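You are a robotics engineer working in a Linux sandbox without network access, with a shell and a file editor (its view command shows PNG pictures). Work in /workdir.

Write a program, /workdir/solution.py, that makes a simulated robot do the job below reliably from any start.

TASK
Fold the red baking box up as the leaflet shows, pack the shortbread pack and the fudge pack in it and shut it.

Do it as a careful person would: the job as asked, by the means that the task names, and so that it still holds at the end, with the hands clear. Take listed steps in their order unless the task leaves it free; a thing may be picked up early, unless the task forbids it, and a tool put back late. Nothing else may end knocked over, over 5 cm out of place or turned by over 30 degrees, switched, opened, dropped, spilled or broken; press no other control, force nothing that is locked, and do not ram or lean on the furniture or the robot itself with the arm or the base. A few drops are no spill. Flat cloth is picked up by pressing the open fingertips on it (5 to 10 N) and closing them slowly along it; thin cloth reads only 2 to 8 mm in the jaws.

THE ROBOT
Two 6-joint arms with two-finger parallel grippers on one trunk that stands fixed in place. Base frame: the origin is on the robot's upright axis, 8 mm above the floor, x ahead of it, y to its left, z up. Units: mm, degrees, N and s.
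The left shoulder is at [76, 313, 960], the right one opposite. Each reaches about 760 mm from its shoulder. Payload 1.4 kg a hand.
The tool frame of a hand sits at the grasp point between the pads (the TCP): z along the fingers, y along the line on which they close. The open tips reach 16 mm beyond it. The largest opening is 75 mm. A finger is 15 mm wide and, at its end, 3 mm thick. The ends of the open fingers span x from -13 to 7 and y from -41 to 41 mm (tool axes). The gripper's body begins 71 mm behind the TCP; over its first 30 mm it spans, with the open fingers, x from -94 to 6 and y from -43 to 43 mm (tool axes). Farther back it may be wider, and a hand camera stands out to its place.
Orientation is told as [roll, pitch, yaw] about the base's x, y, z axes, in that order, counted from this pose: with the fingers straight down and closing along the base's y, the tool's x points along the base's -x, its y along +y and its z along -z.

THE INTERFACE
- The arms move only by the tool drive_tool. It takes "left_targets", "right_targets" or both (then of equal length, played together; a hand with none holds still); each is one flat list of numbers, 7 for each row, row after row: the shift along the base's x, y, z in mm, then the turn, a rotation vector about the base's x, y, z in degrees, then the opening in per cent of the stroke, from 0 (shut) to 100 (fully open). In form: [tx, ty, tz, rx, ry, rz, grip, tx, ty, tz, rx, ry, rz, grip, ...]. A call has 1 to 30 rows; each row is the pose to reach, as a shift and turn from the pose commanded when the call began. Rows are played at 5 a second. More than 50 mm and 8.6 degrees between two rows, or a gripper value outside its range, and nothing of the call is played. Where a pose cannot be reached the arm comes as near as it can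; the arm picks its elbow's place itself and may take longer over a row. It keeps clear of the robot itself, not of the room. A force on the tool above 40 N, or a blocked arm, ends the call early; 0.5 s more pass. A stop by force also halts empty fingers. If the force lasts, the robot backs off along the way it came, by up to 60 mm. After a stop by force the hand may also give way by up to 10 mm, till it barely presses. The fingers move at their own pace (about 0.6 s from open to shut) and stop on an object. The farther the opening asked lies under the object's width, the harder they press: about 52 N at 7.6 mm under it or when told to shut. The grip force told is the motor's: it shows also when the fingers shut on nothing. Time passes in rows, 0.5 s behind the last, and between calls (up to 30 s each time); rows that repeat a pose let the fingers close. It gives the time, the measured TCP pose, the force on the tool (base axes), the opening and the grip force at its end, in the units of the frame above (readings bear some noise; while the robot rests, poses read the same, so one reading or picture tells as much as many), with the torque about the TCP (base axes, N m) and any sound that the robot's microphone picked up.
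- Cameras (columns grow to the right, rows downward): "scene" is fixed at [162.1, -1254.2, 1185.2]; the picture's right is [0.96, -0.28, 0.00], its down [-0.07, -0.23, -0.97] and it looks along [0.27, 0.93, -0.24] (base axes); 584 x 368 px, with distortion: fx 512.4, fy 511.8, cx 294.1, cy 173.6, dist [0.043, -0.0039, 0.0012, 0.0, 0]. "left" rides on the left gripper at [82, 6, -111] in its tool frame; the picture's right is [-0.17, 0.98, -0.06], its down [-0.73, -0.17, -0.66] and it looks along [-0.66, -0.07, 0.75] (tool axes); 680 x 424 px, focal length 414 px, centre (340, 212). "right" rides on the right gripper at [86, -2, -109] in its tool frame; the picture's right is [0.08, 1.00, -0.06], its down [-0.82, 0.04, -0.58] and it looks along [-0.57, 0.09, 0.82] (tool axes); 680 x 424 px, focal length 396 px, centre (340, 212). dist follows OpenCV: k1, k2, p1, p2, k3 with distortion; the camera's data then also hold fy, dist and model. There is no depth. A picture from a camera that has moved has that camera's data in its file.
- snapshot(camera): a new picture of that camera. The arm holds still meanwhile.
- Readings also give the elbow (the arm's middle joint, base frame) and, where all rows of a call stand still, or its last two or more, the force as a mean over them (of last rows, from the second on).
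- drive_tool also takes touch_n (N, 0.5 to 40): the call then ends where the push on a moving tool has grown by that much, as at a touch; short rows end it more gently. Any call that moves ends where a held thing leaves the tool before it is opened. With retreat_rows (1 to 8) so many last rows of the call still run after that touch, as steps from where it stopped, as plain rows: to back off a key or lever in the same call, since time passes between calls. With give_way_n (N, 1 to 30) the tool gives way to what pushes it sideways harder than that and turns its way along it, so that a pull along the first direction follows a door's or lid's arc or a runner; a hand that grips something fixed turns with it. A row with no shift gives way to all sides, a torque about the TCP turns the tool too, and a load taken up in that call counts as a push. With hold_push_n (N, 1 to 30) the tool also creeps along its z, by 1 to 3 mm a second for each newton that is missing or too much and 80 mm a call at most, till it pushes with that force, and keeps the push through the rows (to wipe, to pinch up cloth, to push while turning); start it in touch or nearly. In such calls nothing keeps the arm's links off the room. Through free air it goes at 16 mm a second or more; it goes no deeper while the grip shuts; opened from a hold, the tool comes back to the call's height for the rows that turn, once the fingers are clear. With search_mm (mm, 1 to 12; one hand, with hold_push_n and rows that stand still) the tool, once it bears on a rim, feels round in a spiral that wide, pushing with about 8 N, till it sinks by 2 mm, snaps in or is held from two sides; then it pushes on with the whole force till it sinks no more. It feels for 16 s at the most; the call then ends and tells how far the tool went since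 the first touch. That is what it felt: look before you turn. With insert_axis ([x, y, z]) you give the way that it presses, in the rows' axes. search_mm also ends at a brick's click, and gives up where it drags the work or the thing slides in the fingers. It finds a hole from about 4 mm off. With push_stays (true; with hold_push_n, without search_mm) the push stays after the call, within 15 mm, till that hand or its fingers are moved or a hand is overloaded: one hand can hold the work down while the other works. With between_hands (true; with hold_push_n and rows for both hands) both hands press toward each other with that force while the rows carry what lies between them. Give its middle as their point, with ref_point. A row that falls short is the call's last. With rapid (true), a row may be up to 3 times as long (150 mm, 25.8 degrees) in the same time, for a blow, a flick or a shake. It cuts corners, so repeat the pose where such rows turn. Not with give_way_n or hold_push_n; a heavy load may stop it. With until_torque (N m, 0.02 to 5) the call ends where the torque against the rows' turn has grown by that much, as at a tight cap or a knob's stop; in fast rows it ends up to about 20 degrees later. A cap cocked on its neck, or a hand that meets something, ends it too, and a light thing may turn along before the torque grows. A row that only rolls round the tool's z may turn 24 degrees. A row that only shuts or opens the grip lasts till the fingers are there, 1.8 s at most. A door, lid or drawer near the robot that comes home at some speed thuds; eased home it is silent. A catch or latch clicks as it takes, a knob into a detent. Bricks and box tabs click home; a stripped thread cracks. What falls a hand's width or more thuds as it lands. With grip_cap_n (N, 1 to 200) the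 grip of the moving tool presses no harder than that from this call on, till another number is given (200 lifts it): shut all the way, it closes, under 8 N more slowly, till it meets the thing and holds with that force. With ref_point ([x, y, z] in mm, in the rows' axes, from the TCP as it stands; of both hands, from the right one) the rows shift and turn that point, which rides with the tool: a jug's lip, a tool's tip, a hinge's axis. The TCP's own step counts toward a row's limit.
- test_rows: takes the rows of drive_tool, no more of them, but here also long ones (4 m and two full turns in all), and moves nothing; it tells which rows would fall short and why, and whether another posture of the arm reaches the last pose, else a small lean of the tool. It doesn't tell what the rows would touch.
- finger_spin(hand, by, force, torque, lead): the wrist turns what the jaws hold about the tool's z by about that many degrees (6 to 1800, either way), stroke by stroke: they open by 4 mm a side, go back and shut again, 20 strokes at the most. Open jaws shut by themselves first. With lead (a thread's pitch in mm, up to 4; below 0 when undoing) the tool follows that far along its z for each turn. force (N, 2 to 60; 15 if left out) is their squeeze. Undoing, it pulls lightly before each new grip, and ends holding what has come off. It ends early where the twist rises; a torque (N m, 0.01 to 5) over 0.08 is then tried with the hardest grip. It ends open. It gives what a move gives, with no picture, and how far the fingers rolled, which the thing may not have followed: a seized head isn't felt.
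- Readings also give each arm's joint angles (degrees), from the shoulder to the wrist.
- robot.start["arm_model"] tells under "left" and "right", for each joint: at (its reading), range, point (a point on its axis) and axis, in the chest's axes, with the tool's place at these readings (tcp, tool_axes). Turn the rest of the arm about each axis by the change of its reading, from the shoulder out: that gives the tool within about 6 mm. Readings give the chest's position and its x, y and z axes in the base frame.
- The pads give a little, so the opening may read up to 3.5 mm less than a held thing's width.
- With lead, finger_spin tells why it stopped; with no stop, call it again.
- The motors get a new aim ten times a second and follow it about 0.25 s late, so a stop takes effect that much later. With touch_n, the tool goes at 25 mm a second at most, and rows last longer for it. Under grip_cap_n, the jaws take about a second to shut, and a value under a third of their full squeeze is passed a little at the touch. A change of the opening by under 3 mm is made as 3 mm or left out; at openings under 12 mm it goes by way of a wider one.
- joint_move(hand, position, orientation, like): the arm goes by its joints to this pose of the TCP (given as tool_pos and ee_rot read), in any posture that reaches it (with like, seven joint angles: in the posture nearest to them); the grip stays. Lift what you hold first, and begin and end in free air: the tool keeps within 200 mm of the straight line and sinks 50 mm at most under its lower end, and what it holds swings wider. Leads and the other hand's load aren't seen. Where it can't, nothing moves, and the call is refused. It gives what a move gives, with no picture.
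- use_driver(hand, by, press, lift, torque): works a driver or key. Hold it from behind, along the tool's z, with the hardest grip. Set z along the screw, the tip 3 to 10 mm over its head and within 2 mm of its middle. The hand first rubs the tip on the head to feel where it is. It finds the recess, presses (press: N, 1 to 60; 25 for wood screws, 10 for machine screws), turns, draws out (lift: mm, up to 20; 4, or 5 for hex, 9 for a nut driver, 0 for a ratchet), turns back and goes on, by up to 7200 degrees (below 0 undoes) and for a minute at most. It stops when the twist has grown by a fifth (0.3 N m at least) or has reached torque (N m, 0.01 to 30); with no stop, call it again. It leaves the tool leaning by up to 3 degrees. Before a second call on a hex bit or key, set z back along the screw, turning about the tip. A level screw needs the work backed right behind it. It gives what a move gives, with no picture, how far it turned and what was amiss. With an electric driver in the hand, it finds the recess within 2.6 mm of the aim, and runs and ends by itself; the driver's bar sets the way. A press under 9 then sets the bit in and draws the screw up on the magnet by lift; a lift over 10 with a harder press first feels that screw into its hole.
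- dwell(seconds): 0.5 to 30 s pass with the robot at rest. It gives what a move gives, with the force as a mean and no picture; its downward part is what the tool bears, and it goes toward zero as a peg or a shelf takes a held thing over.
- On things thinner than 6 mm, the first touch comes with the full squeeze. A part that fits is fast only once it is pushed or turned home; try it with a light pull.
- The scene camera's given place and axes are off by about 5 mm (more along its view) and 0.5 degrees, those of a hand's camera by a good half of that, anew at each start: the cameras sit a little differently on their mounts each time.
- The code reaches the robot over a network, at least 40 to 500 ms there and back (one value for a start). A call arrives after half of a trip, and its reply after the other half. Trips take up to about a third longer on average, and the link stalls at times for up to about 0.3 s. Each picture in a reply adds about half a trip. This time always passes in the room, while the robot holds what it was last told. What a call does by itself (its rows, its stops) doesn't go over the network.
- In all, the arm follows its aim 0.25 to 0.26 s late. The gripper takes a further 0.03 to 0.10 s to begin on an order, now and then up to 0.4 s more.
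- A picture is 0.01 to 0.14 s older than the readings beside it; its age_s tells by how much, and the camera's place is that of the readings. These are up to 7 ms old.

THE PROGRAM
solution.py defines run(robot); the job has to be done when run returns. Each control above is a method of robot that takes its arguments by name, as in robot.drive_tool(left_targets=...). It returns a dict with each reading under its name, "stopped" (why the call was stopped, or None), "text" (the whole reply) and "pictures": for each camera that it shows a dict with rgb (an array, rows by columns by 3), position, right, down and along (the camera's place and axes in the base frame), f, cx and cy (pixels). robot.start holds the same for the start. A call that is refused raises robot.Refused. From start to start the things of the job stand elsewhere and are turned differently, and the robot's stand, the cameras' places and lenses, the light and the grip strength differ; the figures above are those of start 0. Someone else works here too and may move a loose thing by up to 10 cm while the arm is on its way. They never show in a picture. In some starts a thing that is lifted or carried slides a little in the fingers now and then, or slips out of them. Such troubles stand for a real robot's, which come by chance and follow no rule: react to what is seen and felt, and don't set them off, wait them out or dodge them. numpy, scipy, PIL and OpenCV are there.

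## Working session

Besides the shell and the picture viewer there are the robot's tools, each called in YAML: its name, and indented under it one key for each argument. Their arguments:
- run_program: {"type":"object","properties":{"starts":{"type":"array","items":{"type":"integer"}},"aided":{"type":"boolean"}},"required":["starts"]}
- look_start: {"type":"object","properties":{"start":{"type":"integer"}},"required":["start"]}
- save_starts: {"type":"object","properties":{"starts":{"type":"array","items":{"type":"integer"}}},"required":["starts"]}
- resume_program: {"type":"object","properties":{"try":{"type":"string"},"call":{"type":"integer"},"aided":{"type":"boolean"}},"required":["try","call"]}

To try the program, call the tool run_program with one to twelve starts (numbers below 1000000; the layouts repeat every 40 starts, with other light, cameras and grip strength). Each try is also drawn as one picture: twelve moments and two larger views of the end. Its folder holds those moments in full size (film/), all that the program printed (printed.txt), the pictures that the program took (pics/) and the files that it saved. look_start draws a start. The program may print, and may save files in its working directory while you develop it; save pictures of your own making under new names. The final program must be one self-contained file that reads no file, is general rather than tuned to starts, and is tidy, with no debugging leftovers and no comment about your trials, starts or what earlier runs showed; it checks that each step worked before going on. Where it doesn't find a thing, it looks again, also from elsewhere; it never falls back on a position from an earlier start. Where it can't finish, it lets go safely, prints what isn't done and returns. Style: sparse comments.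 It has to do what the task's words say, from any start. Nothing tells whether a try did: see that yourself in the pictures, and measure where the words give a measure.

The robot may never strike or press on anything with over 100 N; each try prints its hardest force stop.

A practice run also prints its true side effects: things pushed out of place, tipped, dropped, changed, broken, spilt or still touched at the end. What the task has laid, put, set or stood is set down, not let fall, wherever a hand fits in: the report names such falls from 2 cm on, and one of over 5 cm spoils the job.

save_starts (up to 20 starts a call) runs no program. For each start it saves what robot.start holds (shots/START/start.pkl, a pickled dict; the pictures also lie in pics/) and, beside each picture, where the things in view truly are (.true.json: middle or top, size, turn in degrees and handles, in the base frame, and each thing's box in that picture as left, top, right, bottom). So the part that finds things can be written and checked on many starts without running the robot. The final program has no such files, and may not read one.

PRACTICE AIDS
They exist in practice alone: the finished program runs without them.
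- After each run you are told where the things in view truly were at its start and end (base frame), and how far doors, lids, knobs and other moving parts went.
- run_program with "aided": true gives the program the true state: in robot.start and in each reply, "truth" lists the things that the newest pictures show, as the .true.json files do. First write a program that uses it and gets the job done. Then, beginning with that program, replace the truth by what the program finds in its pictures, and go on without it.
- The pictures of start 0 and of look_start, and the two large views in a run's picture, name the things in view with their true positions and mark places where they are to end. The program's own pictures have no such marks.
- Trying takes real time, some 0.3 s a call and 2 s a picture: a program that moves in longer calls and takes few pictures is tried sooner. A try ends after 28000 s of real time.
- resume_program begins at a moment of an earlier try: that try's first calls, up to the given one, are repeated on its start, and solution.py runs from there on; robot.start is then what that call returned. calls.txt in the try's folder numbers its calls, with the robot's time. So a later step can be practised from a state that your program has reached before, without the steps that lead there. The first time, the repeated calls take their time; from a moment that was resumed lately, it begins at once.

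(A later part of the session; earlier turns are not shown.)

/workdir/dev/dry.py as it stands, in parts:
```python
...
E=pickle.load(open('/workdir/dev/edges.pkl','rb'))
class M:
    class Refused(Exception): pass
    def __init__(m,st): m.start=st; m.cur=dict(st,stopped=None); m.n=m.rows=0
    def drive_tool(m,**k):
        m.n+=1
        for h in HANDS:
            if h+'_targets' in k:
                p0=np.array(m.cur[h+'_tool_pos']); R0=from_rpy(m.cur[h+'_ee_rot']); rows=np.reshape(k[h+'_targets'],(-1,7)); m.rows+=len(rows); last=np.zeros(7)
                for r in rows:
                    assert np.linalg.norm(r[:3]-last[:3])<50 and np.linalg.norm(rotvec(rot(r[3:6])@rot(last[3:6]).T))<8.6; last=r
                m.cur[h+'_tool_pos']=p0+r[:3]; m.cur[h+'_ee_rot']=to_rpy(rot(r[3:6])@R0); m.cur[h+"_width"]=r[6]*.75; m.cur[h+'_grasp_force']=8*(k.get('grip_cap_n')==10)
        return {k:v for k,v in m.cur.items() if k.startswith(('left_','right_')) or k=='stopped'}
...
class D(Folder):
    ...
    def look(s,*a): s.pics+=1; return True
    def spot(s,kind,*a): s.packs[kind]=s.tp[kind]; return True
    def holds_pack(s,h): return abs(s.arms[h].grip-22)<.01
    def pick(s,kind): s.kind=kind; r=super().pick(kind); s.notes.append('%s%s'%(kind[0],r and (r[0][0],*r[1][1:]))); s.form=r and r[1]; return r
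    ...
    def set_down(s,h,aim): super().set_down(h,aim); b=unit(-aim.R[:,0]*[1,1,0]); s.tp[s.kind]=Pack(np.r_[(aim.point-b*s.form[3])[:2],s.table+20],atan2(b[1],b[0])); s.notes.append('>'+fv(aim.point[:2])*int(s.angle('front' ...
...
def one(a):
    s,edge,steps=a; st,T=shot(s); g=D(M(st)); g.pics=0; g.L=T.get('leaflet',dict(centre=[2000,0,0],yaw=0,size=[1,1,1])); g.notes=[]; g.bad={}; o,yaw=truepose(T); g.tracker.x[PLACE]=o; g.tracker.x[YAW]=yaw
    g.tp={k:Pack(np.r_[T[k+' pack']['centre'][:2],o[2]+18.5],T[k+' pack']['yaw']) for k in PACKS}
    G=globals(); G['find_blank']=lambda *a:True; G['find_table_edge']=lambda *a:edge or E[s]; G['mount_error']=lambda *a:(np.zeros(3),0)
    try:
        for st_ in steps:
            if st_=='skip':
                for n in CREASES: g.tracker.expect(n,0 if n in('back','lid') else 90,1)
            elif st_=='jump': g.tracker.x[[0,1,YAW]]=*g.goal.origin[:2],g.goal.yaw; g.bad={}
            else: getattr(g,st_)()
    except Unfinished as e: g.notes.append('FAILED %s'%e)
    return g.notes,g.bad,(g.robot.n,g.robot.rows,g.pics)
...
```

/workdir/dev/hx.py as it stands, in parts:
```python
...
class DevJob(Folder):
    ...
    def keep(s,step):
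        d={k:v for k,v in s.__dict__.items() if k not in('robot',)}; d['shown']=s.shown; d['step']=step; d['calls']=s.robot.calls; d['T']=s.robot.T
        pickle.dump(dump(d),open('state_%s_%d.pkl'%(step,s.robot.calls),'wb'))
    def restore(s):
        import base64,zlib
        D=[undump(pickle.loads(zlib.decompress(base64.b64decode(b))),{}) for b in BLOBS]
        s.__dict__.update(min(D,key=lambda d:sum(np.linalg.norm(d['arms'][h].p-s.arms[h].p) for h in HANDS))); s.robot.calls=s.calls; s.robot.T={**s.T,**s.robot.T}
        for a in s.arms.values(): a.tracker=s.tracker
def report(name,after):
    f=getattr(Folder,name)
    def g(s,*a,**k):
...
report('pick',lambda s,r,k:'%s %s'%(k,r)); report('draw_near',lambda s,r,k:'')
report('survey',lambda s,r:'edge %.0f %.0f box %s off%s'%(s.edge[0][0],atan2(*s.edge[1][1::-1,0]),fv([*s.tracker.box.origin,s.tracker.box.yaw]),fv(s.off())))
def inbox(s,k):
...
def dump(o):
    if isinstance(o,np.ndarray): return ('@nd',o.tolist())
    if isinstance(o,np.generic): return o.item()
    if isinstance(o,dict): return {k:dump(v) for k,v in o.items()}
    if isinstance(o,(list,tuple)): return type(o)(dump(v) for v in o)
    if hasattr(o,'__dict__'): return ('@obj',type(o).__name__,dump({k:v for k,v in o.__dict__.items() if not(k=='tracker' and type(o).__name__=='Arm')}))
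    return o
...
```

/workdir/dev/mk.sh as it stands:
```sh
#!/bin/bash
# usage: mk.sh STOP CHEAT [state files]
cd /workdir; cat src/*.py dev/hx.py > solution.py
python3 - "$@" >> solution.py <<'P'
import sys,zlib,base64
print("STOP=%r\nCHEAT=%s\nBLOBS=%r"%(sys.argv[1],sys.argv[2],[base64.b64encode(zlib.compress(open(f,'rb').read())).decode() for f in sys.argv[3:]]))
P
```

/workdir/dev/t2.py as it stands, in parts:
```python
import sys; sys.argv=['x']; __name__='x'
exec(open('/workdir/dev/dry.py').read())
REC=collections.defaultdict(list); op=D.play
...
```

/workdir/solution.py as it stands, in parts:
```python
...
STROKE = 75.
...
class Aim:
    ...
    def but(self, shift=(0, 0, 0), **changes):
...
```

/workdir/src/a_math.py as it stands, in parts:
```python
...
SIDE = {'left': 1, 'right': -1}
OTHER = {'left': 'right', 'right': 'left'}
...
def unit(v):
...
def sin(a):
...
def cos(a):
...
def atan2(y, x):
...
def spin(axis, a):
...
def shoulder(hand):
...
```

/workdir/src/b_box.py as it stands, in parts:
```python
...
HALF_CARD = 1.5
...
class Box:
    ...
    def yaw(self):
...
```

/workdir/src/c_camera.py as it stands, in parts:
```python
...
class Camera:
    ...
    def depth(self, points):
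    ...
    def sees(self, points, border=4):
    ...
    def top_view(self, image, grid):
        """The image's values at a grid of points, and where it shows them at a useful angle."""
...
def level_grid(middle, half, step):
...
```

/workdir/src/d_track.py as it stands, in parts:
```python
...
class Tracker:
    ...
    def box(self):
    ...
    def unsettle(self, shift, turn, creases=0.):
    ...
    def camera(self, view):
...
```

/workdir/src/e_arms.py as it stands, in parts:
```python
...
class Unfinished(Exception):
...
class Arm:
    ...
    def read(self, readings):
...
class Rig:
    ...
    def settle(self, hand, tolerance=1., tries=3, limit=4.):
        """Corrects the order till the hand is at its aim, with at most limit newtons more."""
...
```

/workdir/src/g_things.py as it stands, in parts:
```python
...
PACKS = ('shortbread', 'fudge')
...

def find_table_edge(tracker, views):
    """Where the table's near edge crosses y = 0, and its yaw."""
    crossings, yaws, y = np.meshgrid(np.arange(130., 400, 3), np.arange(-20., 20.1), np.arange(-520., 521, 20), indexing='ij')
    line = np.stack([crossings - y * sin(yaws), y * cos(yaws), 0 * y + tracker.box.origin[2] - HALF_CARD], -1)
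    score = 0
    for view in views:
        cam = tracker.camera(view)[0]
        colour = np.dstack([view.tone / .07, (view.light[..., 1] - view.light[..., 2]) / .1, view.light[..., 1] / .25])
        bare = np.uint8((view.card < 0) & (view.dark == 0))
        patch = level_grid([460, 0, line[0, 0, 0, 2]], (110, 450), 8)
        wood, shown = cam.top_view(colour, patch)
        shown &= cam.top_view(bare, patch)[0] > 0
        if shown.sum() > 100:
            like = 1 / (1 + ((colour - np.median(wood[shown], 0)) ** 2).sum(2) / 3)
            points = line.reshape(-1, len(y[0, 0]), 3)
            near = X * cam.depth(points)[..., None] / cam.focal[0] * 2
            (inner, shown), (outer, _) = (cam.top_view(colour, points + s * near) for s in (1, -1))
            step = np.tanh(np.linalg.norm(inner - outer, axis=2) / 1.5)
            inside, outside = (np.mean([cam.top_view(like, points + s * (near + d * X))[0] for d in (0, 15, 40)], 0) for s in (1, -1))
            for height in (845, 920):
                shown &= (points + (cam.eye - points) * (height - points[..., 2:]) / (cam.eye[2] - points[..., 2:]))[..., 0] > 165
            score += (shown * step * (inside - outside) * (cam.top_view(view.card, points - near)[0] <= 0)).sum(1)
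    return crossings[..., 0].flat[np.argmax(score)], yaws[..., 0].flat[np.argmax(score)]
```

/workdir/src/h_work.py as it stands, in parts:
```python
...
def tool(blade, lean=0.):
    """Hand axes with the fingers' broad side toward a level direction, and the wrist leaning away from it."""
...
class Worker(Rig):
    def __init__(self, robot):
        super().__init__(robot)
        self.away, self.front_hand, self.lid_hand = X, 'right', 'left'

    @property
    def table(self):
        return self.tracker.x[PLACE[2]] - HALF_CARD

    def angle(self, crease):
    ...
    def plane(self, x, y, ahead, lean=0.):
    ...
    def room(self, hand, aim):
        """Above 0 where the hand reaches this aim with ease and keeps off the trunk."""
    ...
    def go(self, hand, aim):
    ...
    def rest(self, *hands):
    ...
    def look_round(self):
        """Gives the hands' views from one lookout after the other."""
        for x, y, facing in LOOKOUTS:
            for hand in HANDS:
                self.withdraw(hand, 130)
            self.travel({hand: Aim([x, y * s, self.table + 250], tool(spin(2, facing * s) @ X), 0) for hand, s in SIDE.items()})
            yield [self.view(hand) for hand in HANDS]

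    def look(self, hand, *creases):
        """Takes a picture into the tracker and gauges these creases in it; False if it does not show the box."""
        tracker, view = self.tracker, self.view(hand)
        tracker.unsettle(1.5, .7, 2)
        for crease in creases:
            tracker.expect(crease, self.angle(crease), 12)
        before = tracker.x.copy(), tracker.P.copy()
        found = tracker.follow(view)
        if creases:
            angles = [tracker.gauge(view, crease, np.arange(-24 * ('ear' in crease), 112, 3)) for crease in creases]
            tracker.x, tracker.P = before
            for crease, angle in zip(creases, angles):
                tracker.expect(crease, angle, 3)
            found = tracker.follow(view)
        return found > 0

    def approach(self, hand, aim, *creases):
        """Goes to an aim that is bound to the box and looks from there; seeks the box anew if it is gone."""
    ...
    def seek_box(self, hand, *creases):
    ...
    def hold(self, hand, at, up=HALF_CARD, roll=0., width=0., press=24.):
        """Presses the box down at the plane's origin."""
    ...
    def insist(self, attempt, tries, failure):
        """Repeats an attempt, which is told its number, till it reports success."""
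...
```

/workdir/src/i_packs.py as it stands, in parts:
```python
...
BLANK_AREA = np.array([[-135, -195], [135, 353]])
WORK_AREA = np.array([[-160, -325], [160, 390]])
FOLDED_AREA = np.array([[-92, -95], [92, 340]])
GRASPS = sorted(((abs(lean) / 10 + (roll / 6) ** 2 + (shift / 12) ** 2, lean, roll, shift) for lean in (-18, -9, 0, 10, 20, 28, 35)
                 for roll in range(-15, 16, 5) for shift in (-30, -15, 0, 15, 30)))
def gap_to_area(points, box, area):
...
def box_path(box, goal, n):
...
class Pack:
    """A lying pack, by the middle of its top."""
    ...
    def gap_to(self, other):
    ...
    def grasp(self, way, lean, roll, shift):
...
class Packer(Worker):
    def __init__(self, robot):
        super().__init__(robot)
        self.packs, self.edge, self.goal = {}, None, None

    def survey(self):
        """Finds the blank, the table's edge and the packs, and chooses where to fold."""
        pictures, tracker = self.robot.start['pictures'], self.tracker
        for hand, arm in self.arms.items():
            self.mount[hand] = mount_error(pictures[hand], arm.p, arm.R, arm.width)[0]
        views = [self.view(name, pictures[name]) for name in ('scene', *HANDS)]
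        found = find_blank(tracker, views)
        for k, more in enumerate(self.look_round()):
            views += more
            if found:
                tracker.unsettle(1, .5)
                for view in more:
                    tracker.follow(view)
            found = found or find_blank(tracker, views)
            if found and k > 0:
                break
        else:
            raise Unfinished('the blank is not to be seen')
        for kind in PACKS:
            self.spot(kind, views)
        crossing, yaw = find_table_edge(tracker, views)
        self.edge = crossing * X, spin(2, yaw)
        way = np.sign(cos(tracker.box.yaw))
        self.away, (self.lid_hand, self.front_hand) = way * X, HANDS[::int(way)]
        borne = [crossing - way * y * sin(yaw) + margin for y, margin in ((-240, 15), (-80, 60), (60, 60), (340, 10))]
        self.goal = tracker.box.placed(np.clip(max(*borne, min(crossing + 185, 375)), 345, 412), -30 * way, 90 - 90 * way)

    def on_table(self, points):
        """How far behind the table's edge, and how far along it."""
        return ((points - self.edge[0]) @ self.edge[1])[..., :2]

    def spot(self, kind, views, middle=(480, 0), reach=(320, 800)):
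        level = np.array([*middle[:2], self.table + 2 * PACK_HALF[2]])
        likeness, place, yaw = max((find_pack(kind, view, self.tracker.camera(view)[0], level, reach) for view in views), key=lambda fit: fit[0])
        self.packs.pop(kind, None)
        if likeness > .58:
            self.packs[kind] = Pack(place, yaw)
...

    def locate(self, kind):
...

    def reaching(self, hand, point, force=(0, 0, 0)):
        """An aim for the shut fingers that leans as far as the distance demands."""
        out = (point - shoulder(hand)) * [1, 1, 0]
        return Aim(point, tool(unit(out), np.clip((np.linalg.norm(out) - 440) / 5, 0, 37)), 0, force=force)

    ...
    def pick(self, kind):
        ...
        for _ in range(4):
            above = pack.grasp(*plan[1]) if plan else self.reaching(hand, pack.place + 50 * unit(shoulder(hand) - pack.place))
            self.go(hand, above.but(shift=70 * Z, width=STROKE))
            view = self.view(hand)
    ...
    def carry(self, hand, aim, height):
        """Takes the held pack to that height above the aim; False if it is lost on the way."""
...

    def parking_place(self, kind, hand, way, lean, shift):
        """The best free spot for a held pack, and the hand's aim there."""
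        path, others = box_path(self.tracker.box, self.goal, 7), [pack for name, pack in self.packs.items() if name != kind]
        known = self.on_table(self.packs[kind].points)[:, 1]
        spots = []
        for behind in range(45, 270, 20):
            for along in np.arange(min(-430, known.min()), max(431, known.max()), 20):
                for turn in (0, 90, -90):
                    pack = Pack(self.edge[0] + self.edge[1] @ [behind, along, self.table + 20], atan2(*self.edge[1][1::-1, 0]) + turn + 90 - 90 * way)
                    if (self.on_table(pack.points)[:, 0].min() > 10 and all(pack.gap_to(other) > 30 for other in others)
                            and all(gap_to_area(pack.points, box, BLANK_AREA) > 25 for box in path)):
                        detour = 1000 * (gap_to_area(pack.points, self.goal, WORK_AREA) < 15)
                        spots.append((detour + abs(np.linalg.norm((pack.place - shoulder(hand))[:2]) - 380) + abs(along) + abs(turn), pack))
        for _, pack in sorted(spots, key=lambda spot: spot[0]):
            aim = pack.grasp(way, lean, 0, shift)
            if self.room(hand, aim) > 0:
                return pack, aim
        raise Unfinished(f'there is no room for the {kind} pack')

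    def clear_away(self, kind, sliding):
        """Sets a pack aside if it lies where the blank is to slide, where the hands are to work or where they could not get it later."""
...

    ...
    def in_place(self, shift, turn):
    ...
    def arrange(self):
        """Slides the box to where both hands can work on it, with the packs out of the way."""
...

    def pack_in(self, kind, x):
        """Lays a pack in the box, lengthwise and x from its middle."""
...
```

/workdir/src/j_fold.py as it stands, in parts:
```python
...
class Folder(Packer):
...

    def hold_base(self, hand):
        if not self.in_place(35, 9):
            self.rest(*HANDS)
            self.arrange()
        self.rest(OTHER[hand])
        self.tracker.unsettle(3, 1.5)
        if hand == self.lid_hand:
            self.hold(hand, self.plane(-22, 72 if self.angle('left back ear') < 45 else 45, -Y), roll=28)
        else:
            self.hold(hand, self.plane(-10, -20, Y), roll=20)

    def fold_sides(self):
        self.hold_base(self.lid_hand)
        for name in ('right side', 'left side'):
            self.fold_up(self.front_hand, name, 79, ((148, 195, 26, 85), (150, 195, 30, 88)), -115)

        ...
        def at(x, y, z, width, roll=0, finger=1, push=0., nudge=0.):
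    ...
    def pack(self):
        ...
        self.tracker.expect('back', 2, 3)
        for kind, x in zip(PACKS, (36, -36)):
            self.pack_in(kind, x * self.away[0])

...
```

```bash
cd /workdir && python3 - <<'E'
p='src/g_things.py'; s=open(p).read()
s=s[:s.index('def find_table_edge')]+'''class Table:
    """The table's near edge, and how much each of some views looks like its bare top."""

    def __init__(self, tracker, views):
        self.level, self.looks = tracker.box.origin[2] - HALF_CARD, []
        patch = level_grid([460, 0, self.level], (100, 420), 8)
        for view in views:
            cam = tracker.camera(view)[0]
            colour = np.dstack([view.tone / .07, (view.light[..., 1] - view.light[..., 2]) / .1, view.light[..., 1] / .25])
            wood, shown = cam.top_view(colour, patch)
            shown &= cam.top_view(view.card, patch)[0] < 0
            if shown.sum() > 100:
                self.looks.append((view, cam, colour, 1 / (1 + ((colour - np.median(wood[shown], 0)) ** 2).sum(2) / 3)))
        self.crossing, self.yaw = self.find_edge()
        self.origin, self.R = np.array([self.crossing, 0, self.level]), spin(2, self.yaw)

    def find_edge(self):
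        """Where the edge crosses y = 0, and its yaw."""
        crossings, yaws, along = np.meshgrid(np.arange(130., 380, 2), np.arange(-18., 18.1, .75), np.arange(-480., 481, 20), indexing='ij')
        points = np.stack([crossings - along * sin(yaws), along * cos(yaws), 0 * along + self.level], -1).reshape(-1, along.shape[2], 3)
        score = 0
        for view, cam, colour, like in self.looks:
            near = X * np.maximum(cam.depth(points)[..., None] / cam.focal[0] * 2, 4)
            (inner, shown), (outer, _) = (cam.top_view(colour, points + s * near) for s in (1, -1))
            inside, outside = (np.mean([cam.top_view(like, points + s * (near + d * X))[0] for d in (0, 15, 40)], 0) for s in (1, -1))
            shown &= cam.sees(points - near - 40 * X) & (cam.top_view(view.card, points - near)[0] <= 0)
            for height in (845, 920):
                shown &= (points + (cam.eye - points) * (height - self.level) / (cam.eye[2] - self.level))[..., 0] > 158
            score += (shown * np.tanh(np.linalg.norm(inner - outer, axis=2) / 1.5) * (inside - outside)).sum(1)
        return crossings[..., 0].flat[np.argmax(score)], yaws[..., 0].flat[np.argmax(score)]

    def place(self, points):
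        """How far behind the edge, and how far along it."""
        return ((points - self.origin) @ self.R)[..., :2]

    def looks_bare(self, points):
        seen = [cam.top_view(like, points[None] * [1, 1, 0] + self.level * Z) for _, cam, _, like in self.looks]
        return np.mean(np.max([like * shown for like, shown in seen], 0) > .5) > .8
'''
open(p,'w').write(s)

p='src/h_work.py'; s=open(p).read()
s=s.replace("def table(self)","def level(self)").replace("self.table","self.level").replace("tool(spin(2, facing * s) @ X), 0)","tool(spin(2, facing * s) @ X, 5), 0)")
open(p,'w').write(s)

p='src/i_packs.py'; s=open(p).read()
s=s.replace("self.table","self.level").replace("self.packs, self.edge, self.goal","self.packs, self.table, self.goal")
s=s.replace('''        crossing, yaw = find_table_edge(tracker, views)
        self.edge = crossing * X, spin(2, yaw)
''','''        table = self.table = Table(tracker, views)
''').replace("[crossing - way * y * sin(yaw) +","[table.crossing - way * y * sin(table.yaw) +").replace("min(crossing + 185","min(table.crossing + 185")
a=s.index("    def on_table"); b=s.index("    def spot(")
s=s[:a]+s[b:]
s=s.replace("self.on_table(","self.table.place(")
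s=s.replace("(abs(lean) / 10 + ","(max(lean / 10, -lean / 4) + ")
a=s.index("    def parking_place"); b=s.index("    def clear_away")
s=s[:a]+'''    def parking_place(self, kind, hand, way, lean, shift):
        """The best free spot for a held pack, and the hand's aim there."""
        table, path = self.table, box_path(self.tracker.box, self.goal, 7)
        others, spots = [pack for name, pack in self.packs.items() if name != kind], []
        for place in level_grid([440, 420 * SIDE[hand], self.level + 20], (220, 220), 20).reshape(-1, 3):
            for turn in (0, 45, -45, 90, -90):
                pack = Pack(place, turn + 90 - 90 * way)
                behind, along = table.place(pack.points).T
                if behind.min() > 8 and behind.max() < 380:
                    detour = 1000 * (gap_to_area(pack.points, self.goal, WORK_AREA) < 12) + 2 * max(abs(along.mean()) - 420, 0)
                    spots.append((detour + abs(np.linalg.norm((place - shoulder(hand))[:2]) - 380) + abs(place[1]) + abs(turn), pack))
        for _, pack in sorted(spots, key=lambda spot: spot[0]):
            aim = pack.grasp(way, lean, 0, shift)
            if (all(pack.gap_to(other) > 30 for other in others) and all(gap_to_area(pack.points, box, BLANK_AREA) > 25 for box in path)
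                    and (abs(table.place(pack.place)[1]) < 425 or table.looks_bare(pack.points)) and self.room(hand, aim) > 0):
                return pack, aim
        raise Unfinished(f'there is no room for the {kind} pack')

'''+s[b:]
s=s.replace('''    def reaching(self, hand, point, force=(0, 0, 0)):''','''    def reaching(self, hand, point, force=(0, 0, 0)):''').replace("np.clip((np.linalg.norm(out) - 440) / 5, 0, 37)","np.clip((np.linalg.norm(out) - 420) / 4.6, 0, 38 if point[2] < self.level + 16 else 48)")
s=s.replace('''self.reaching(hand, pack.place + 50 * unit(shoulder(hand) - pack.place))
            self.go(hand, above.but(shift=70 * Z, width=STROKE))''','''self.reaching(hand, pack.place + 70 * unit(shoulder(hand) - pack.place))
            self.go(hand, max((above.but(shift=75 * Z + back * above.R[:, 0], width=STROKE) for back in (35, 0)), key=lambda aim: self.room(hand, aim) > 0))''')
a=s.index("    def pack_in")
s=s[:a]+'''    def pack_in(self, kind, y):
        """Lays a pack across the box, y from its middle."""
        def attempt(_):
            if not (held := self.pick(kind)):
                return False
            hand, (_, lean, _, shift) = held
            del self.packs[kind]

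            def berth():
                return Pack(self.tracker.box.at(0, y, HALF_CARD + 20), self.tracker.box.yaw).grasp(self.away[0], lean, 0, shift)
            if not self.carry(hand, berth(), 66):
                return False
            if not self.look(hand):
                self.seek_box(hand)
            if not self.carry(hand, berth(), 56):
                return False
            self.settle(hand, 2, 2)
            self.set_down(hand, berth())
            self.approach(hand, self.plane(-45, y, Y, 5)(0, 115, 0, STROKE, 0))
            if not self.spot(kind, [self.last_view], berth().point, 60):
                return False
            flat = (self.packs[kind].points - self.tracker.box.origin) @ self.tracker.box.R
            return abs(flat[:, 0]).max() < 77 and -72 < flat[:, 1].min() and flat[:, 1].max() < 88
        self.insist(attempt, 6, f'the {kind} pack cannot be laid in the box')
'''
open(p,'w').write(s)

p='src/h_work.py'; s=open(p).read()
s=s.replace("        tracker, view = self.tracker, self.view(hand)\n","        tracker, view = self.tracker, self.view(hand)\n        self.last_view = view\n").replace("self.away, self.front_hand, self.lid_hand = X, 'right', 'left'","self.away, self.front_hand, self.lid_hand, self.last_view = X, 'right', 'left', None")
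open(p,'w').write(s)

p='src/j_fold.py'; s=open(p).read()
s=s.replace("self.table","self.level")
s=s.replace('''        for kind, x in zip(PACKS, (36, -36)):
            self.pack_in(kind, x * self.away[0])''','''        for kind, y in zip(sorted(PACKS, key=lambda kind: self.locate(kind).place[1] * self.away[0]), (-29, 39)):
            self.pack_in(kind, y)''')
a=s.index("    def hold_base"); b=s.index("    def fold_sides")
s=s[:a]+'''    def hold_base(self, hand):
        y, facing, roll = (72, -Y, 28) if hand == self.lid_hand else (-20, Y, 20)
        if self.angle('left back ear') > 45:
            y = min(y, 42)
        for _ in range(3):
            self.rest(OTHER[hand])
            self.tracker.unsettle(3, 1.5)
            self.hold(hand, self.plane(-15, y, facing), roll=roll)
            if self.in_place(28, 7):
                return
            self.rest(hand)
            self.arrange()
        raise Unfinished('the box does not stay in its place')

'''+s[b:]
open(p,'w').write(s)

p='dev/dry.py'; s=open(p).read()
s=s.replace("s.table","s.level").replace("G['find_table_edge']=lambda *a:edge or E[s];","Table.find_edge=lambda *a:edge or E[s]; Table.looks_bare=lambda *a:True; Table.__init__=lambda t,tr,v:TI(t,tr,[]);").replace("class M:","TI=Table.__init__\nclass M:")
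open(p,'w').write(s)
p='dev/hx.py'; s=open(p).read()
s=s.replace("s.edge[0][0],atan2(*s.edge[1][1::-1,0])","s.table.crossing,s.table.yaw")
s=s.replace("d={k:v for k,v in s.__dict__.items() if k not in('robot',)}","d={k:v for k,v in s.__dict__.items() if k not in('robot','last_view')}").replace("if not(k=='tracker' and type(o).__name__=='Arm')","if not(k=='tracker' and type(o).__name__=='Arm') and k!='looks'")
s=s.replace("        for a in s.arms.values(): a.tracker=s.tracker\n","        for a in s.arms.values(): a.tracker=s.tracker\n        if s.table: Table.looks_bare=lambda *a:True\n")
open(p,'w').write(s)
E
export OMP_NUM_THREADS=1; python3 dev/dry.py fold "[(160,0),(250,0),(340,10)]" | grep -v leaf;  python3 dev/dry.py arr "range(40)" 2>&1 | sed 's/,0,0,0)/)/g; s/slide\[(0,-60),(0,250)\]/S/g' | cut -c1-200 | grep -v "^[0-9]* [^F]*$\|order"; python3 dev/dry.py arr "7,8,20,21,37,38" 2>&1 | sed 's/,0,0,0)/)/g; s/slide\[(0,-60),(0,250)\]/S/g' | head -6
```

```text
160/0 (195, 1787, 45)
250/0 (195, 1800, 45)
340/10 (195, 1787, 45)
turn_ear:120 trunk 160/0:15 
look_round:82 j4 9:3 
pick:120 j3 14:-3 21:-2 
pick:137 j3 14:-3 21:-2 
rest:71 j4 17:-3 
set_down:164 j4 20:-3 
attempt:259 j4 20:-6 21:-4 28:-3 
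attempt:260 j4 20:-6 21:-4 28:3 35:3 
set_down:164 j3 21:-2 
attempt:259 j3 21:-2 35:-2 
7 f(l) >(420 400) S s(r) > f(l) >
8 s(l) >(400 440) S s(l) > f(r,20,5,0) >
20 f(l,20,0,0) >(580 300) S s(r) >(420 -400) s(r) > f(l,0,-5,0) >
21 s(l) >(580 200) S f(r) > s(l) >
37 f(r,20,0,0) >(280 -580) slide[(0,-115),(0,250)] draw sNone s(l,35,-10,0) >(640 200) s(l,28,0,0) > f(r) >
38 f(l) >(420 400) S f(l) > s(r) >
```

```bash
cd /workdir && dev/mk.sh none 1 && cat > dev/o.sh <<'E'
#!/bin/bash
# o.sh N: out.txt of the last N runs
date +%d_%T
for d in $(ls -d /workdir/runs/* | tail -${1:-1}); do echo "== $(basename $d)"; cut -c1-${2:-150} $d/out.txt | tr '\n' '|' | sed 's/|  */|/g'; echo; done
E
```

```text
(no output)
```

run_program:
  starts: [51,44,46,41]
  aided: true

```text
start 51: the program ran to its end; ended at 199 s after 112 calls; force stops 0; side effects: baking box is still touched; picture: runs/070_start51/film.png
truly, at the start (base frame, mm): red baking box middle [349.0, -44.0, 743.0], turned 1.0 degrees; shortbread pack middle [352.0, -476.0, 751.0], turned 47.0 degrees; red baking box inside top [349.0, -42.0, 744.0], turned 1.0 degrees; fudge pack middle [570.0, 185.0, 751.0], turned 167.0 degrees; red baking box inner wall middle [352.0, -214.0, 743.0], turned to 0.0 degrees (shut 90.0, open 0.0); red baking box wall top middle [351.0, -187.0, 743.0], turned to -0.0 degrees (shut 90.0, open 0.0); red baking box front wall middle [351.0, -160.0, 743.0], turned to -0.0 degrees (shut 90.0, open 0.0); red baking box left front ear middle [241.0, -163.0, 743.0], turned to -0.0 degrees (shut 90.0, open 0.0); red baking box lid flap middle [343.0, 288.0, 743.0], turned to 0.0 degrees (shut 90.0, open 0.0); red baking box right front ear middle [462.0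, -160.0, 743.0], turned to -0.0 degrees (shut 90.0, open 0.0); red baking box left side middle [238.0, -46.0, 743.0], turned to 0.0 degrees (shut 90.0, open 0.0); red baking box right side middle [460.0, -42.0, 743.0], turned to 0.0 degrees (shut 90.0, open 0.0); red baking box left lid wing middle [244.0, 184.0, 743.0], turned to 0.0 degrees (shut 90.0, open 0.0); red baking box lid middle [345.0, 182.0, 743.0], turned to 0.0 degrees (shut 90.0, open 0.0); leaflet middle [650.0, -171.0, 874.0], turned -89.0 degrees; red baking box right lid wing middle [446.0, 187.0, 743.0], turned to 0.0 degrees (shut 90.0, open 0.0)
truly, at the end (base frame, mm): red baking box middle [349.0, -45.0, 743.0], turned 1.0 degrees; shortbread pack middle [352.0, -476.0, 751.0], turned 47.0 degrees; red baking box inside top [349.0, -44.0, 744.0], turned 1.0 degrees; fudge pack middle [411.0, 401.0, 751.0], turned 180.0 degrees; red baking box back wall middle [348.0, 71.0, 743.0], turned to 0.0 degrees (shut 90.0, open 0.0); red baking box left front ear middle [240.0, -164.0, 743.0], turned to 0.0 degrees (shut 90.0, open 0.0); red baking box left side middle [239.0, -46.0, 743.0], turned to 0.3 degrees (shut 90.0, open 0.0); red baking box left back ear middle [238.0, 69.0, 743.0], turned to 0.0 degrees (shut 90.0, open 0.0); red baking box right back ear middle [444.0, 71.0, 765.0], turned to -9.2 degrees (shut 90.0, open 0.0); red baking box right side middle [441.0, -44.0, 767.0], turned to 77.1 degrees (shut 90.0, open 0.0); red baking box lid middle [347.0, 181.0, 743.0], turned to -0.0 degrees (shut 90.0, open 0.0); red baking box front wall middle [351.0, -161.0, 743.0], turned to 0.1 degrees (shut 90.0, open 0.0); red baking box wall top middle [351.0, -188.0, 743.0], turned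 to -0.0 degrees (shut 90.0, open 0.0); red baking box left lid wing middle [246.0, 183.0, 743.0], turned to 0.0 degrees (shut 90.0, open 0.0); red baking box inner wall middle [351.0, -215.0, 743.0], turned to -0.0 degrees (shut 90.0, open 0.0); red baking box right lid wing middle [447.0, 185.0, 743.0], turned to -0.0 degrees (shut 90.0, open 0.0)
truly, parts that move: red baking box inner wall turns from 90 (shut) to 0 (open) degrees: 0 at the start, 0 to 0 on the way, -0 at the end; red baking box wall top turns from 90 (shut) to 0 (open) degrees: -0 at the start, -0 to -0 on the way, -0 at the end; red baking box front wall turns from 90 (shut) to 0 (open) degrees: -0 at the start, -0 to 0.1 on the way, 0.1 at the end; red baking box left front ear turns from 90 (shut) to 0 (open) degrees: -0 at the start, -0 to -0 on the way, 0 at the end; red baking box lid flap turns from 90 (shut) to 0 (open) degrees: 0 at the start, 0 to 0 on the way, 0 at the end; red baking box right front ear turns from 90 (shut) to 0 (open) degrees: -0 at the start, -17 to -0 on the way, -9.2 at the end; red baking box left side turns from 90 (shut) to 0 (open) degrees: 0 at the start, 0 to 0.3 on the way, 0.3 at the end; red baking box right side turns from 90 (shut) to 0 (open) degrees: 0 at the start, 0 to 143.3 on the way, 77.1 at the end

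start 44: the program ran to its end; ended at 51 s after 27 calls; force stops 0; side effects: none; picture: runs/070_start44/film.png
truly, at the start (base frame, mm): red baking box middle [461.0, 63.0, 739.0], turned 62.0 degrees; shortbread pack middle [322.0, 466.0, 747.0], turned -140.0 degrees; red baking box inside top [460.0, 64.0, 740.0], turned 62.0 degrees; fudge pack middle [636.0, -230.0, 747.0], turned 43.0 degrees; red baking box right lid wing middle [307.0, 261.0, 739.0], turned to 0.0 degrees (shut 90.0, open 0.0); red baking box lid middle [262.0, 170.0, 739.0], turned to -0.0 degrees (shut 90.0, open 0.0); red baking box right back ear middle [412.0, 215.0, 739.0], turned to 0.0 degrees (shut 90.0, open 0.0); red baking box back wall middle [359.0, 118.0, 739.0], turned to -0.0 degrees (shut 90.0, open 0.0); red baking box lid flap middle [168.0, 221.0, 739.0], turned to -0.0 degrees (shut 90.0, open 0.0); red baking box left lid wing middle [211.0, 83.0, 739.0], turned to 0.0 degrees (shut 90.0, open 0.0); red baking box right side middle [514.0, 161.0, 739.0], turned to -0.0 degrees (shut 90.0, open 0.0); red baking box left back ear middle [307.0, 21.0, 739.0], turned to 0.0 degrees (shut 90.0, open 0.0); red baking box left side middle [409.0, -34.0, 739.0], turned to 0.0 degrees (shut 90.0, open 0.0); red baking box right front ear middle [617.0, 105.0, 739.0], turned to -0.0 degrees (shut 90.0, open 0.0); red baking box front wall middle [563.0, 9.0, 739.0], turned to -0.0 degrees (shut 90.0, open 0.0); red baking box wall top middle [587.0, -4.0, 739.0], turned to 0.0 degrees (shut 90.0, open 0.0)
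truly, at the end (base frame, mm): red baking box middle [461.0, 63.0, 739.0], turned 62.0 degrees; shortbread pack middle [322.0, 466.0, 747.0], turned -140.0 degrees; red baking box inside top [460.0, 64.0, 740.0], turned 62.0 degrees; fudge pack middle [636.0, -230.0, 747.0], turned 43.0 degrees; red baking box right back ear middle [412.0, 215.0, 739.0], turned to 0.0 degrees (shut 90.0, open 0.0); leaflet middle [799.0, 254.0, 870.0], turned -78.0 degrees; red baking box right side middle [514.0, 161.0, 739.0], turned to -0.0 degrees (shut 90.0, open 0.0); red baking box right lid wing middle [307.0, 261.0, 739.0], turned to 0.0 degrees (shut 90.0, open 0.0); red baking box right front ear middle [617.0, 105.0, 739.0], turned to -0.0 degrees (shut 90.0, open 0.0); red baking box left front ear middle [512.0, -89.0, 739.0], turned to -0.0 degrees (shut 90.0, open 0.0); red baking box back wall middle [359.0, 118.0, 739.0], turned to -0.0 degrees (shut 90.0, open 0.0); red baking box lid middle [262.0, 170.0, 739.0], turned to -0.0 degrees (shut 90.0, open 0.0)
truly, parts that move: red baking box right lid wing turns from 90 (shut) to 0 (open) degrees: 0 at the start, 0 to 0 on the way, 0 at the end; red baking box lid turns from 90 (shut) to 0 (open) degrees: -0 at the start, -0 to -0 on the way, -0 at the end; red baking box right back ear turns from 90 (shut) to 0 (open) degrees: 0 at the start, 0 to 0 on the way, 0 at the end; red baking box back wall turns from 90 (shut) to 0 (open) degrees: -0 at the start, -0 to -0 on the way, -0 at the end; red baking box lid flap turns from 90 (shut) to 0 (open) degrees: -0 at the start, -0 to -0 on the way, -0 at the end; red baking box left lid wing turns from 90 (shut) to 0 (open) degrees: 0 at the start, 0 to 0 on the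 way, 0 at the end; red baking box right side turns from 90 (shut) to 0 (open) degrees: -0 at the start, -0 to -0 on the way, -0 at the end; red baking box left back ear turns from 90 (shut) to 0 (open) degrees: 0 at the start, 0 to 0 on the way, 0 at the end

start 46: the program ran to its end; ended at 660 s after 361 calls; force stops 0; side effects: baking box is still touched; baking box right back ear is still touched; picture: runs/070_start46/film.png
truly, at the start (base frame, mm): red baking box middle [479.0, -143.0, 748.0], turned 2.0 degrees; shortbread pack middle [467.0, -453.0, 757.0], turned -160.0 degrees; red baking box inside top [479.0, -141.0, 750.0], turned 2.0 degrees; fudge pack middle [431.0, 252.0, 757.0], turned 3.0 degrees; red baking box left front ear middle [372.0, -264.0, 748.0], turned to -0.0 degrees (shut 90.0, open 0.0); red baking box inner wall middle [484.0, -313.0, 748.0], turned to 0.0 degrees (shut 90.0, open 0.0); red baking box wall top middle [484.0, -286.0, 748.0], turned to -0.0 degrees (shut 90.0, open 0.0); red baking box front wall middle [483.0, -259.0, 748.0], turned to -0.0 degrees (shut 90.0, open 0.0); red baking box left side middle [369.0, -146.0, 748.0], turned to 0.0 degrees (shut 90.0, open 0.0); red baking box right front ear middle [593.0, -257.0, 748.0], turned to -0.0 degrees (shut 90.0, open 0.0); red baking box lid flap middle [469.0, 189.0, 748.0], turned to 0.0 degrees (shut 90.0, open 0.0); red baking box left back ear middle [365.0, -31.0, 748.0], turned to 0.0 degrees (shut 90.0, open 0.0); red baking box right side middle [590.0, -140.0, 748.0], turned to 0.0 degrees (shut 90.0, open 0.0); red baking box left lid wing middle [372.0, 83.0, 748.0], turned to 0.0 degrees (shut 90.0, open 0.0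); red baking box back wall middle [476.0, -27.0, 748.0], turned to -0.0 degrees (shut 90.0, open 0.0); red baking box lid middle [472.0, 83.0, 748.0], turned to 0.0 degrees (shut 90.0, open 0.0)
truly, at the end (base frame, mm): red baking box middle [397.0, -34.0, 748.0], turned 0.0 degrees; shortbread pack middle [467.0, -453.0, 757.0], turned -160.0 degrees; red baking box inside top [397.0, -32.0, 750.0], turned 0.0 degrees; fudge pack middle [433.0, 401.0, 757.0], turned 0.0 degrees; red baking box left back ear middle [332.0, 54.0, 778.0], turned to 90.9 degrees (shut 90.0, open 0.0); red baking box back wall middle [398.0, 82.0, 748.0], turned to 0.0 degrees (shut 90.0, open 0.0); red baking box inner wall middle [397.0, -182.0, 794.0], turned to 32.4 degrees (shut 90.0, open 0.0); red baking box left side middle [306.0, -34.0, 772.0], turned to 77.8 degrees (shut 90.0, open 0.0); red baking box right back ear middle [459.0, 54.0, 774.0], turned to 90.8 degrees (shut 90.0, open 0.0); red baking box wall top middle [397.0, -172.0, 770.0], turned to 16.2 degrees (shut 90.0, open 0.0); red baking box right side middle [486.0, -34.0, 773.0], turned to 85.8 degrees (shut 90.0, open 0.0); red baking box front wall middle [397.0, -148.0, 758.0], turned to 23.2 degrees (shut 90.0, open 0.0); red baking box left front ear middle [334.0, -123.0, 778.0], turned to 86.8 degrees (shut 90.0, open 0.0); red baking box right front ear middle [456.0, -123.0, 774.0], turned to 89.1 degrees (shut 90.0, open 0.0); red baking box lid middle [398.0, 192.0, 748.0], turned to -0.0 degrees (shut 90.0, open 0.0); red baking box right lid wing middle [499.0, 195.0, 748.0], turned to 0.0 degrees (shut 90.0, open 0.0)
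truly, parts that move: red baking box left front ear turns from 90 (shut) to 0 (open) degrees: -0 at the start, -25.3 to 171 on the way, 86.8 at the end; red baking box inner wall turns from 90 (shut) to 0 (open) degrees: 0 at the start, -1.2 to 124.3 on the way, 32.4 at the end; red baking box wall top turns from 90 (shut) to 0 (open) degrees: -0 at the start, -0.1 to 50.5 on the way, 16.2 at the end; red baking box front wall turns from 90 (shut) to 0 (open) degrees: -0 at the start, -0.1 to 90.6 on the way, 23.2 at the end; red baking box left side turns from 90 (shut) to 0 (open) degrees: 0 at the start, 0 to 146.8 on the way, 77.8 at the end; red baking box right front ear turns from 90 (shut) to 0 (open) degrees: -0 at the start, -26.5 to 172 on the way, 89.1 at the end; red baking box lid flap turns from 90 (shut) to 0 (open) degrees: 0 at the start, 0 to 0 on the way, 0 at the end; red baking box left back ear turns from 90 (shut) to 0 (open) degrees: 0 at the start, -25.3 to 172 on the way, 90.9 at the end

start 41: the program ran to its end; ended at 368 s after 215 calls; force stops 1, the hardest at 45 N; side effects: baking box is still touched; baking box right back ear is still touched; picture: runs/070_start41/film.png
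truly, at the start (base frame, mm): red baking box middle [484.0, -137.0, 750.0], turned 38.0 degrees; shortbread pack middle [569.0, -476.0, 758.0], turned 171.0 degrees; red baking box inside top [483.0, -136.0, 751.0], turned 38.0 degrees; fudge pack middle [666.0, 241.0, 758.0], turned -141.0 degrees; red baking box lid flap middle [279.0, 125.0, 750.0], turned to 0.0 degrees (shut 90.0, open 0.0); red baking box right lid wing middle [422.0, 106.0, 750.0], turned to 0.0 degrees (shut 90.0, open 0.0); red baking box left front ear middle [469.0, -298.0, 750.0], turned to -0.0 degrees (shut 90.0, open 0.0); red baking box lid middle [344.0, 41.0, 750.0], turned to -0.0 degrees (shut 90.0, open 0.0); red baking box left side middle [397.0, -205.0, 750.0], turned to 0.0 degrees (shut 90.0, open 0.0)
truly, at the end (base frame, mm): red baking box middle [354.0, -194.0, 750.0], turned 30.0 degrees; shortbread pack middle [569.0, -476.0, 758.0], turned 171.0 degrees; red baking box inside top [353.0, -193.0, 751.0], turned 30.0 degrees; fudge pack middle [666.0, 241.0, 758.0], turned -141.0 degrees; red baking box right back ear middle [375.0, -50.0, 775.0], turned to 17.7 degrees (shut 90.0, open 0.0); red baking box back wall middle [295.0, -94.0, 750.0], turned to 0.1 degrees (shut 90.0, open 0.0); red baking box right side middle [439.0, -144.0, 771.0], turned to 60.2 degrees (shut 90.0, open 0.0); red baking box right lid wing middle [325.0, 55.0, 750.0], turned to 0.2 degrees (shut 90.0, open 0.0); red baking box lid middle [240.0, 1.0, 750.0], turned to -0.0 degrees (shut 90.0, open 0.0); red baking box left back ear middle [203.0, -154.0, 766.0], turned to -33.4 degrees (shut 90.0, open 0.0); red baking box left side middle [271.0, -242.0, 772.0], turned to 67.2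 degrees (shut 90.0, open 0.0); red baking box right front ear middle [499.0, -245.0, 770.0], turned to -3.8 degrees (shut 90.0, open 0.0); red baking box front wall middle [412.0, -294.0, 750.0], turned to 0.1 degrees (shut 90.0, open 0.0); red baking box left lid wing middle [151.0, -47.0, 750.0], turned to 0.0 degrees (shut 90.0, open 0.0); red baking box wall top middle [426.0, -318.0, 750.0], turned to -0.0 degrees (shut 90.0, open 0.0); red baking box lid flap middle [186.0, 93.0, 750.0], turned to 0.0 degrees (shut 90.0, open 0.0)
truly, parts that move: red baking box lid flap turns from 90 (shut) to 0 (open) degrees: 0 at the start, 0 to 0 on the way, 0 at the end; red baking box right lid wing turns from 90 (shut) to 0 (open) degrees: 0 at the start, 0 to 0.2 on the way, 0.2 at the end; red baking box left front ear turns from 90 (shut) to 0 (open) degrees: -0 at the start, -33.4 to -0 on the way, -10.3 at the end; red baking box lid turns from 90 (shut) to 0 (open) degrees: -0 at the start, -0.6 to -0 on the way, -0 at the end; red baking box left side turns from 90 (shut) to 0 (open) degrees: 0 at the start, 0 to 149.1 on the way, 67.2 at the end; red baking box left back ear turns from 90 (shut) to 0 (open) degrees: 0 at the start, -34.8 to 0 on the way, -33.4 at the end; red baking box back wall turns from 90 (shut) to 0 (open) degrees: -0 at the start, -1 to 0.3 on the way, 0.1 at the end; red baking box front wall turns from 90 (shut) to 0 (open) degrees: -0 at the start, -0 to 1.1 on the way, 0.1 at the end
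```

```bash
cd /workdir && dev/o.sh 4
```

```text
04_16:42:58
== 070_start41
0 survey edge 260 -10 box (490 -133 751 38) off(-7 1 -1 -0)|10 slide [(0, -60), (0, 250)] (-115 104 -38) left(27 -17 13)|24 slide [(0, -60), (0, 250)] (-34 16 -13) left(12 -2 5)|38 slide [(0, -60), (0, 250)] (-18 1 -6) left(6 -1 4)|53 slide [(0, -60), (0, 250)] (-14 -2 -4) left(4 -1 3)|70 pinch 0 + est33 RS=20|83 bend RS=21|91 look#26 r inspect:960  (-7 -2 -0 -1) RS=29/21 RFE=-16/0|91 bend RS=75|103 bend RS=76|113 bend RS=77|123 bend RS=78|133 pinch 0 + est36 LS=22|145 bend LS=82|161 turn_ear RBE=44|! 173 stopped in row 9 (right hand): the force on the tool passed its limit at 45 N (the reading|173 turn_ear LBE=-33|184 look#42 l inspect:960 LOST (-20 -16 2 5) RBE=72/44 LBE=-9/-33|188 turn_ear RBE=44|! 201 {'left hand short': "row 2 (row 2: the arm would meet the robot's body; short by 7.0 mm and 0.0 degrees)"}|! 202 {'left hand short': "row 6 (row 6: the arm would meet the robot's body; short by 7.0 mm and 2.0 degrees)"}|196 turn_ear LBE=-34|! 207 {'left hand short': 'row 10 (row 10: the arm would meet the other arm; short by 4.0 mm and 2.0 degrees)'}|! 209 {'the left forearm leant on something, up to 5 N': ''}|! 214 {'left hand short': 'row 1 (row 1: the arm would meet the other arm; short by 12.0 mm and 1.0 degrees)'}|! 215 stopped in row 3 (left hand): the arm was blocked (arm near the other arm); the commanded |FAILED 215 fold_ears the back ears do not stay in|
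== 070_start44
7 spot#6 shortbread survey:1042 NONE (322 466 747)|0 survey edge 276 13 box (454 60 744 62) off(6 -5 -5 0)|11 spot#9 shortbread locate:1058 NONE (322 466 747)|15 spot#12 shortbread locate:1058 NONE (322 466 747)|19 spot#15 shortbread locate:1058 NONE (322 466 747)|23 spot#18 shortbread locate:1058 NONE (322 466 747)|27 spot#21 shortbread locate:1058 NONE (322 466 747)|FAILED 27 arrange the shortbread pack is not to be seen|
== 070_start46
0 survey edge 216 -2 box (465 -144 753 2) off(14 0 -5 0)|7 pick fudge None|15 pick fudge ('left', (1, 0, 0, 0))|34 slide [(0, -60), (0, 250)] (-92 115 -2) left(30 -24 1)|47 slide [(0, -60), (0, 250)] (-18 26 -1) left(17 -5 -0)|62 pinch 0 - est-0 RS=17|75 pinch 1 + est26 RS=28|85 bend RS=77|94 bend RS=81|104 pinch 0 - est-0 LS=0|116 pinch 1 - est1 LS=8|126 pinch 2 + est28 LS=24|136 bend LS=77|145 bend LS=77|155 bend LS=77|172 turn_ear RBE=92|181 turn_ear LBE=91|198 turn_ear RFE=90|207 turn_ear LFE=91|217 pinch 0 - est0 inner=-0|230 pinch 1 + est16 inner=0|240 raise_front front=0 rim=4 inner=3 c0|247 pinch 2 + est19 inner=4|259 raise_front front=87 rim=13 inner=11 c0|263 roll_in front=52 rim=24 inner=68 c0|274 look#50 r inspect:960  (13 -0 -2 -0) front=75/51 rim=80/24 inner=100/68|274 unroll_front front=14 rim=11 inner=22 c0|279 raise_front front=25 rim=18 inner=37 c0|283 look#52 r fold_front:1488  (12 1 -2 -0) front=41/25 inner=19/37|286 look#53 r inspect:960  (12 -0 -2 -0) front=29/25 inner=59/37 rim=-8/18|286 unroll_front front=13 rim=10 inner=20 c0|291 raise_front front=24 rim=17 inner=35 c0|295 look#55 r fold_front:1488  (13 -0 -2 -0) front=38/24 inner=18/35|298 look#56 r inspect:960  (12 -1 -2 -0) front=27/24 inner=50/35 rim=-1/17|298 unroll_front front=12 rim=10 inner=19 c0|304 raise_front front=24 rim=16 inner=34 c0|308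 look#58 r fold_front:1488  (13 -1 -2 0) front=32/24|311 look#59 r inspect:960  (12 -1 -2 -0) front=27/24 inner=52/34 rim=-5/16|311 unroll_front front=12 rim=10 inner=18 c0|317 raise_front front=23 rim=16 inner=33 c0|321 look#61 r fold_front:1488  (13 -1 -2 0) front=32/23|324 look#62 r inspect:960  (12 -1 -2 -0) front=26/23 inner=47/33 rim=-1/16|324 unroll_front front=12 rim=10 inner=18 c0|329 raise_front front=23 rim=16 inner=33 c0|333 look#64 r fold_front:1488  (13 -1 -2 0) front=33/23|336 look#65 r inspect:960  (12 -1 -2 -0) front=26/23 inner=47/33 rim=-1/16|336 unroll_front front=12 rim=10 inner=18 c0|342 raise_front front=23 rim=16 inner=32 c0|346 look#67 r fold_front:1488  (13 -1 -2 0) front=32/23|349 look#68 r inspect:960  (12 -1 -2 -0) front=29/23 inner=24/32|349 unroll_front front=12 rim=10 inner=18 c0|354 raise_front front=23 rim=16 inner=32 c0|358 look#70 r fold_front:1488  (13 -1 -2 0) front=33/23|361 look#71 r inspect:960  (12 -1 -2 -0) front=26/23 inner=47/32 rim=-2/16|FAILED 361 fold_front the front wall does not lock|
== 070_start51
0 survey edge 138 0 box (352 -47 744 1) off(-3 3 -1 0)|7 pick fudge ('left', (-1, 20, 0, 0))|26 pinch 0 - est0 RS=0|39 pinch 1 - est0 RS=0|46 pinch 2 - est0 RS=6|56 pinch 3 + est25 RS=19|66 bend RS=76|75 bend RS=77|85 pinch 0 - est0 LS=0|! 103 {'right hand short': "row 6 (row 6: the arm would meet the robot's body; short by 9.0 mm and 1.0 degrees)"}|! 104 {'right hand short': "row 1 (row 1: the arm would meet the robot's body; short by 4.0 mm and 1.0 degrees)"}|! 105 {'right hand short': "row 1 (row 1: the arm would meet the robot's body; short by 5.0 mm and 1.0 degrees)"}|96 pinch 1 + est-0 LS=0|! 108 {'right hand short': "row 1 (row 1: the arm would meet the robot's body; short by 5.0 mm and 1.0 degrees)"}|! 110 {'right hand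 short': "row 1 (row 1: the arm would meet the robot's body; short by 13.0 mm and 1.0 degrees)"}|! 112 {'right hand short': "row 1 (row 1: the arm would meet the robot's body; short by 13.0 mm and 1.0 degrees)"}|olution.py", line 976, in insist|if attempt(k):|~~~~~~~^^^|File "solution.py", line 1358, in attempt|if self.angle(name) < 16 and not (self.pinch(hand, name, k) and self.angle(name) >= 16):|~~~~~~~~~~^^^^^^^^^^^^^^^|File "solution.py", line 1709, in g|c=s.robot.calls; r=f(s,*a,**k); both(c,name,after(s,r,*a)); return r|~^^^^^^^^^^|File "solution.py", line 1310, in pinch|self.settle(hand)|~~~~~~~~~~~^^^^^^|File "solution.py", line 682, in settle|aim, now = arm.aim, arm.now(arm.aim.finger)|^^^^^^^^^^^^^^|AttributeError: 'NoneType' object has no attribute 'finger'||
```

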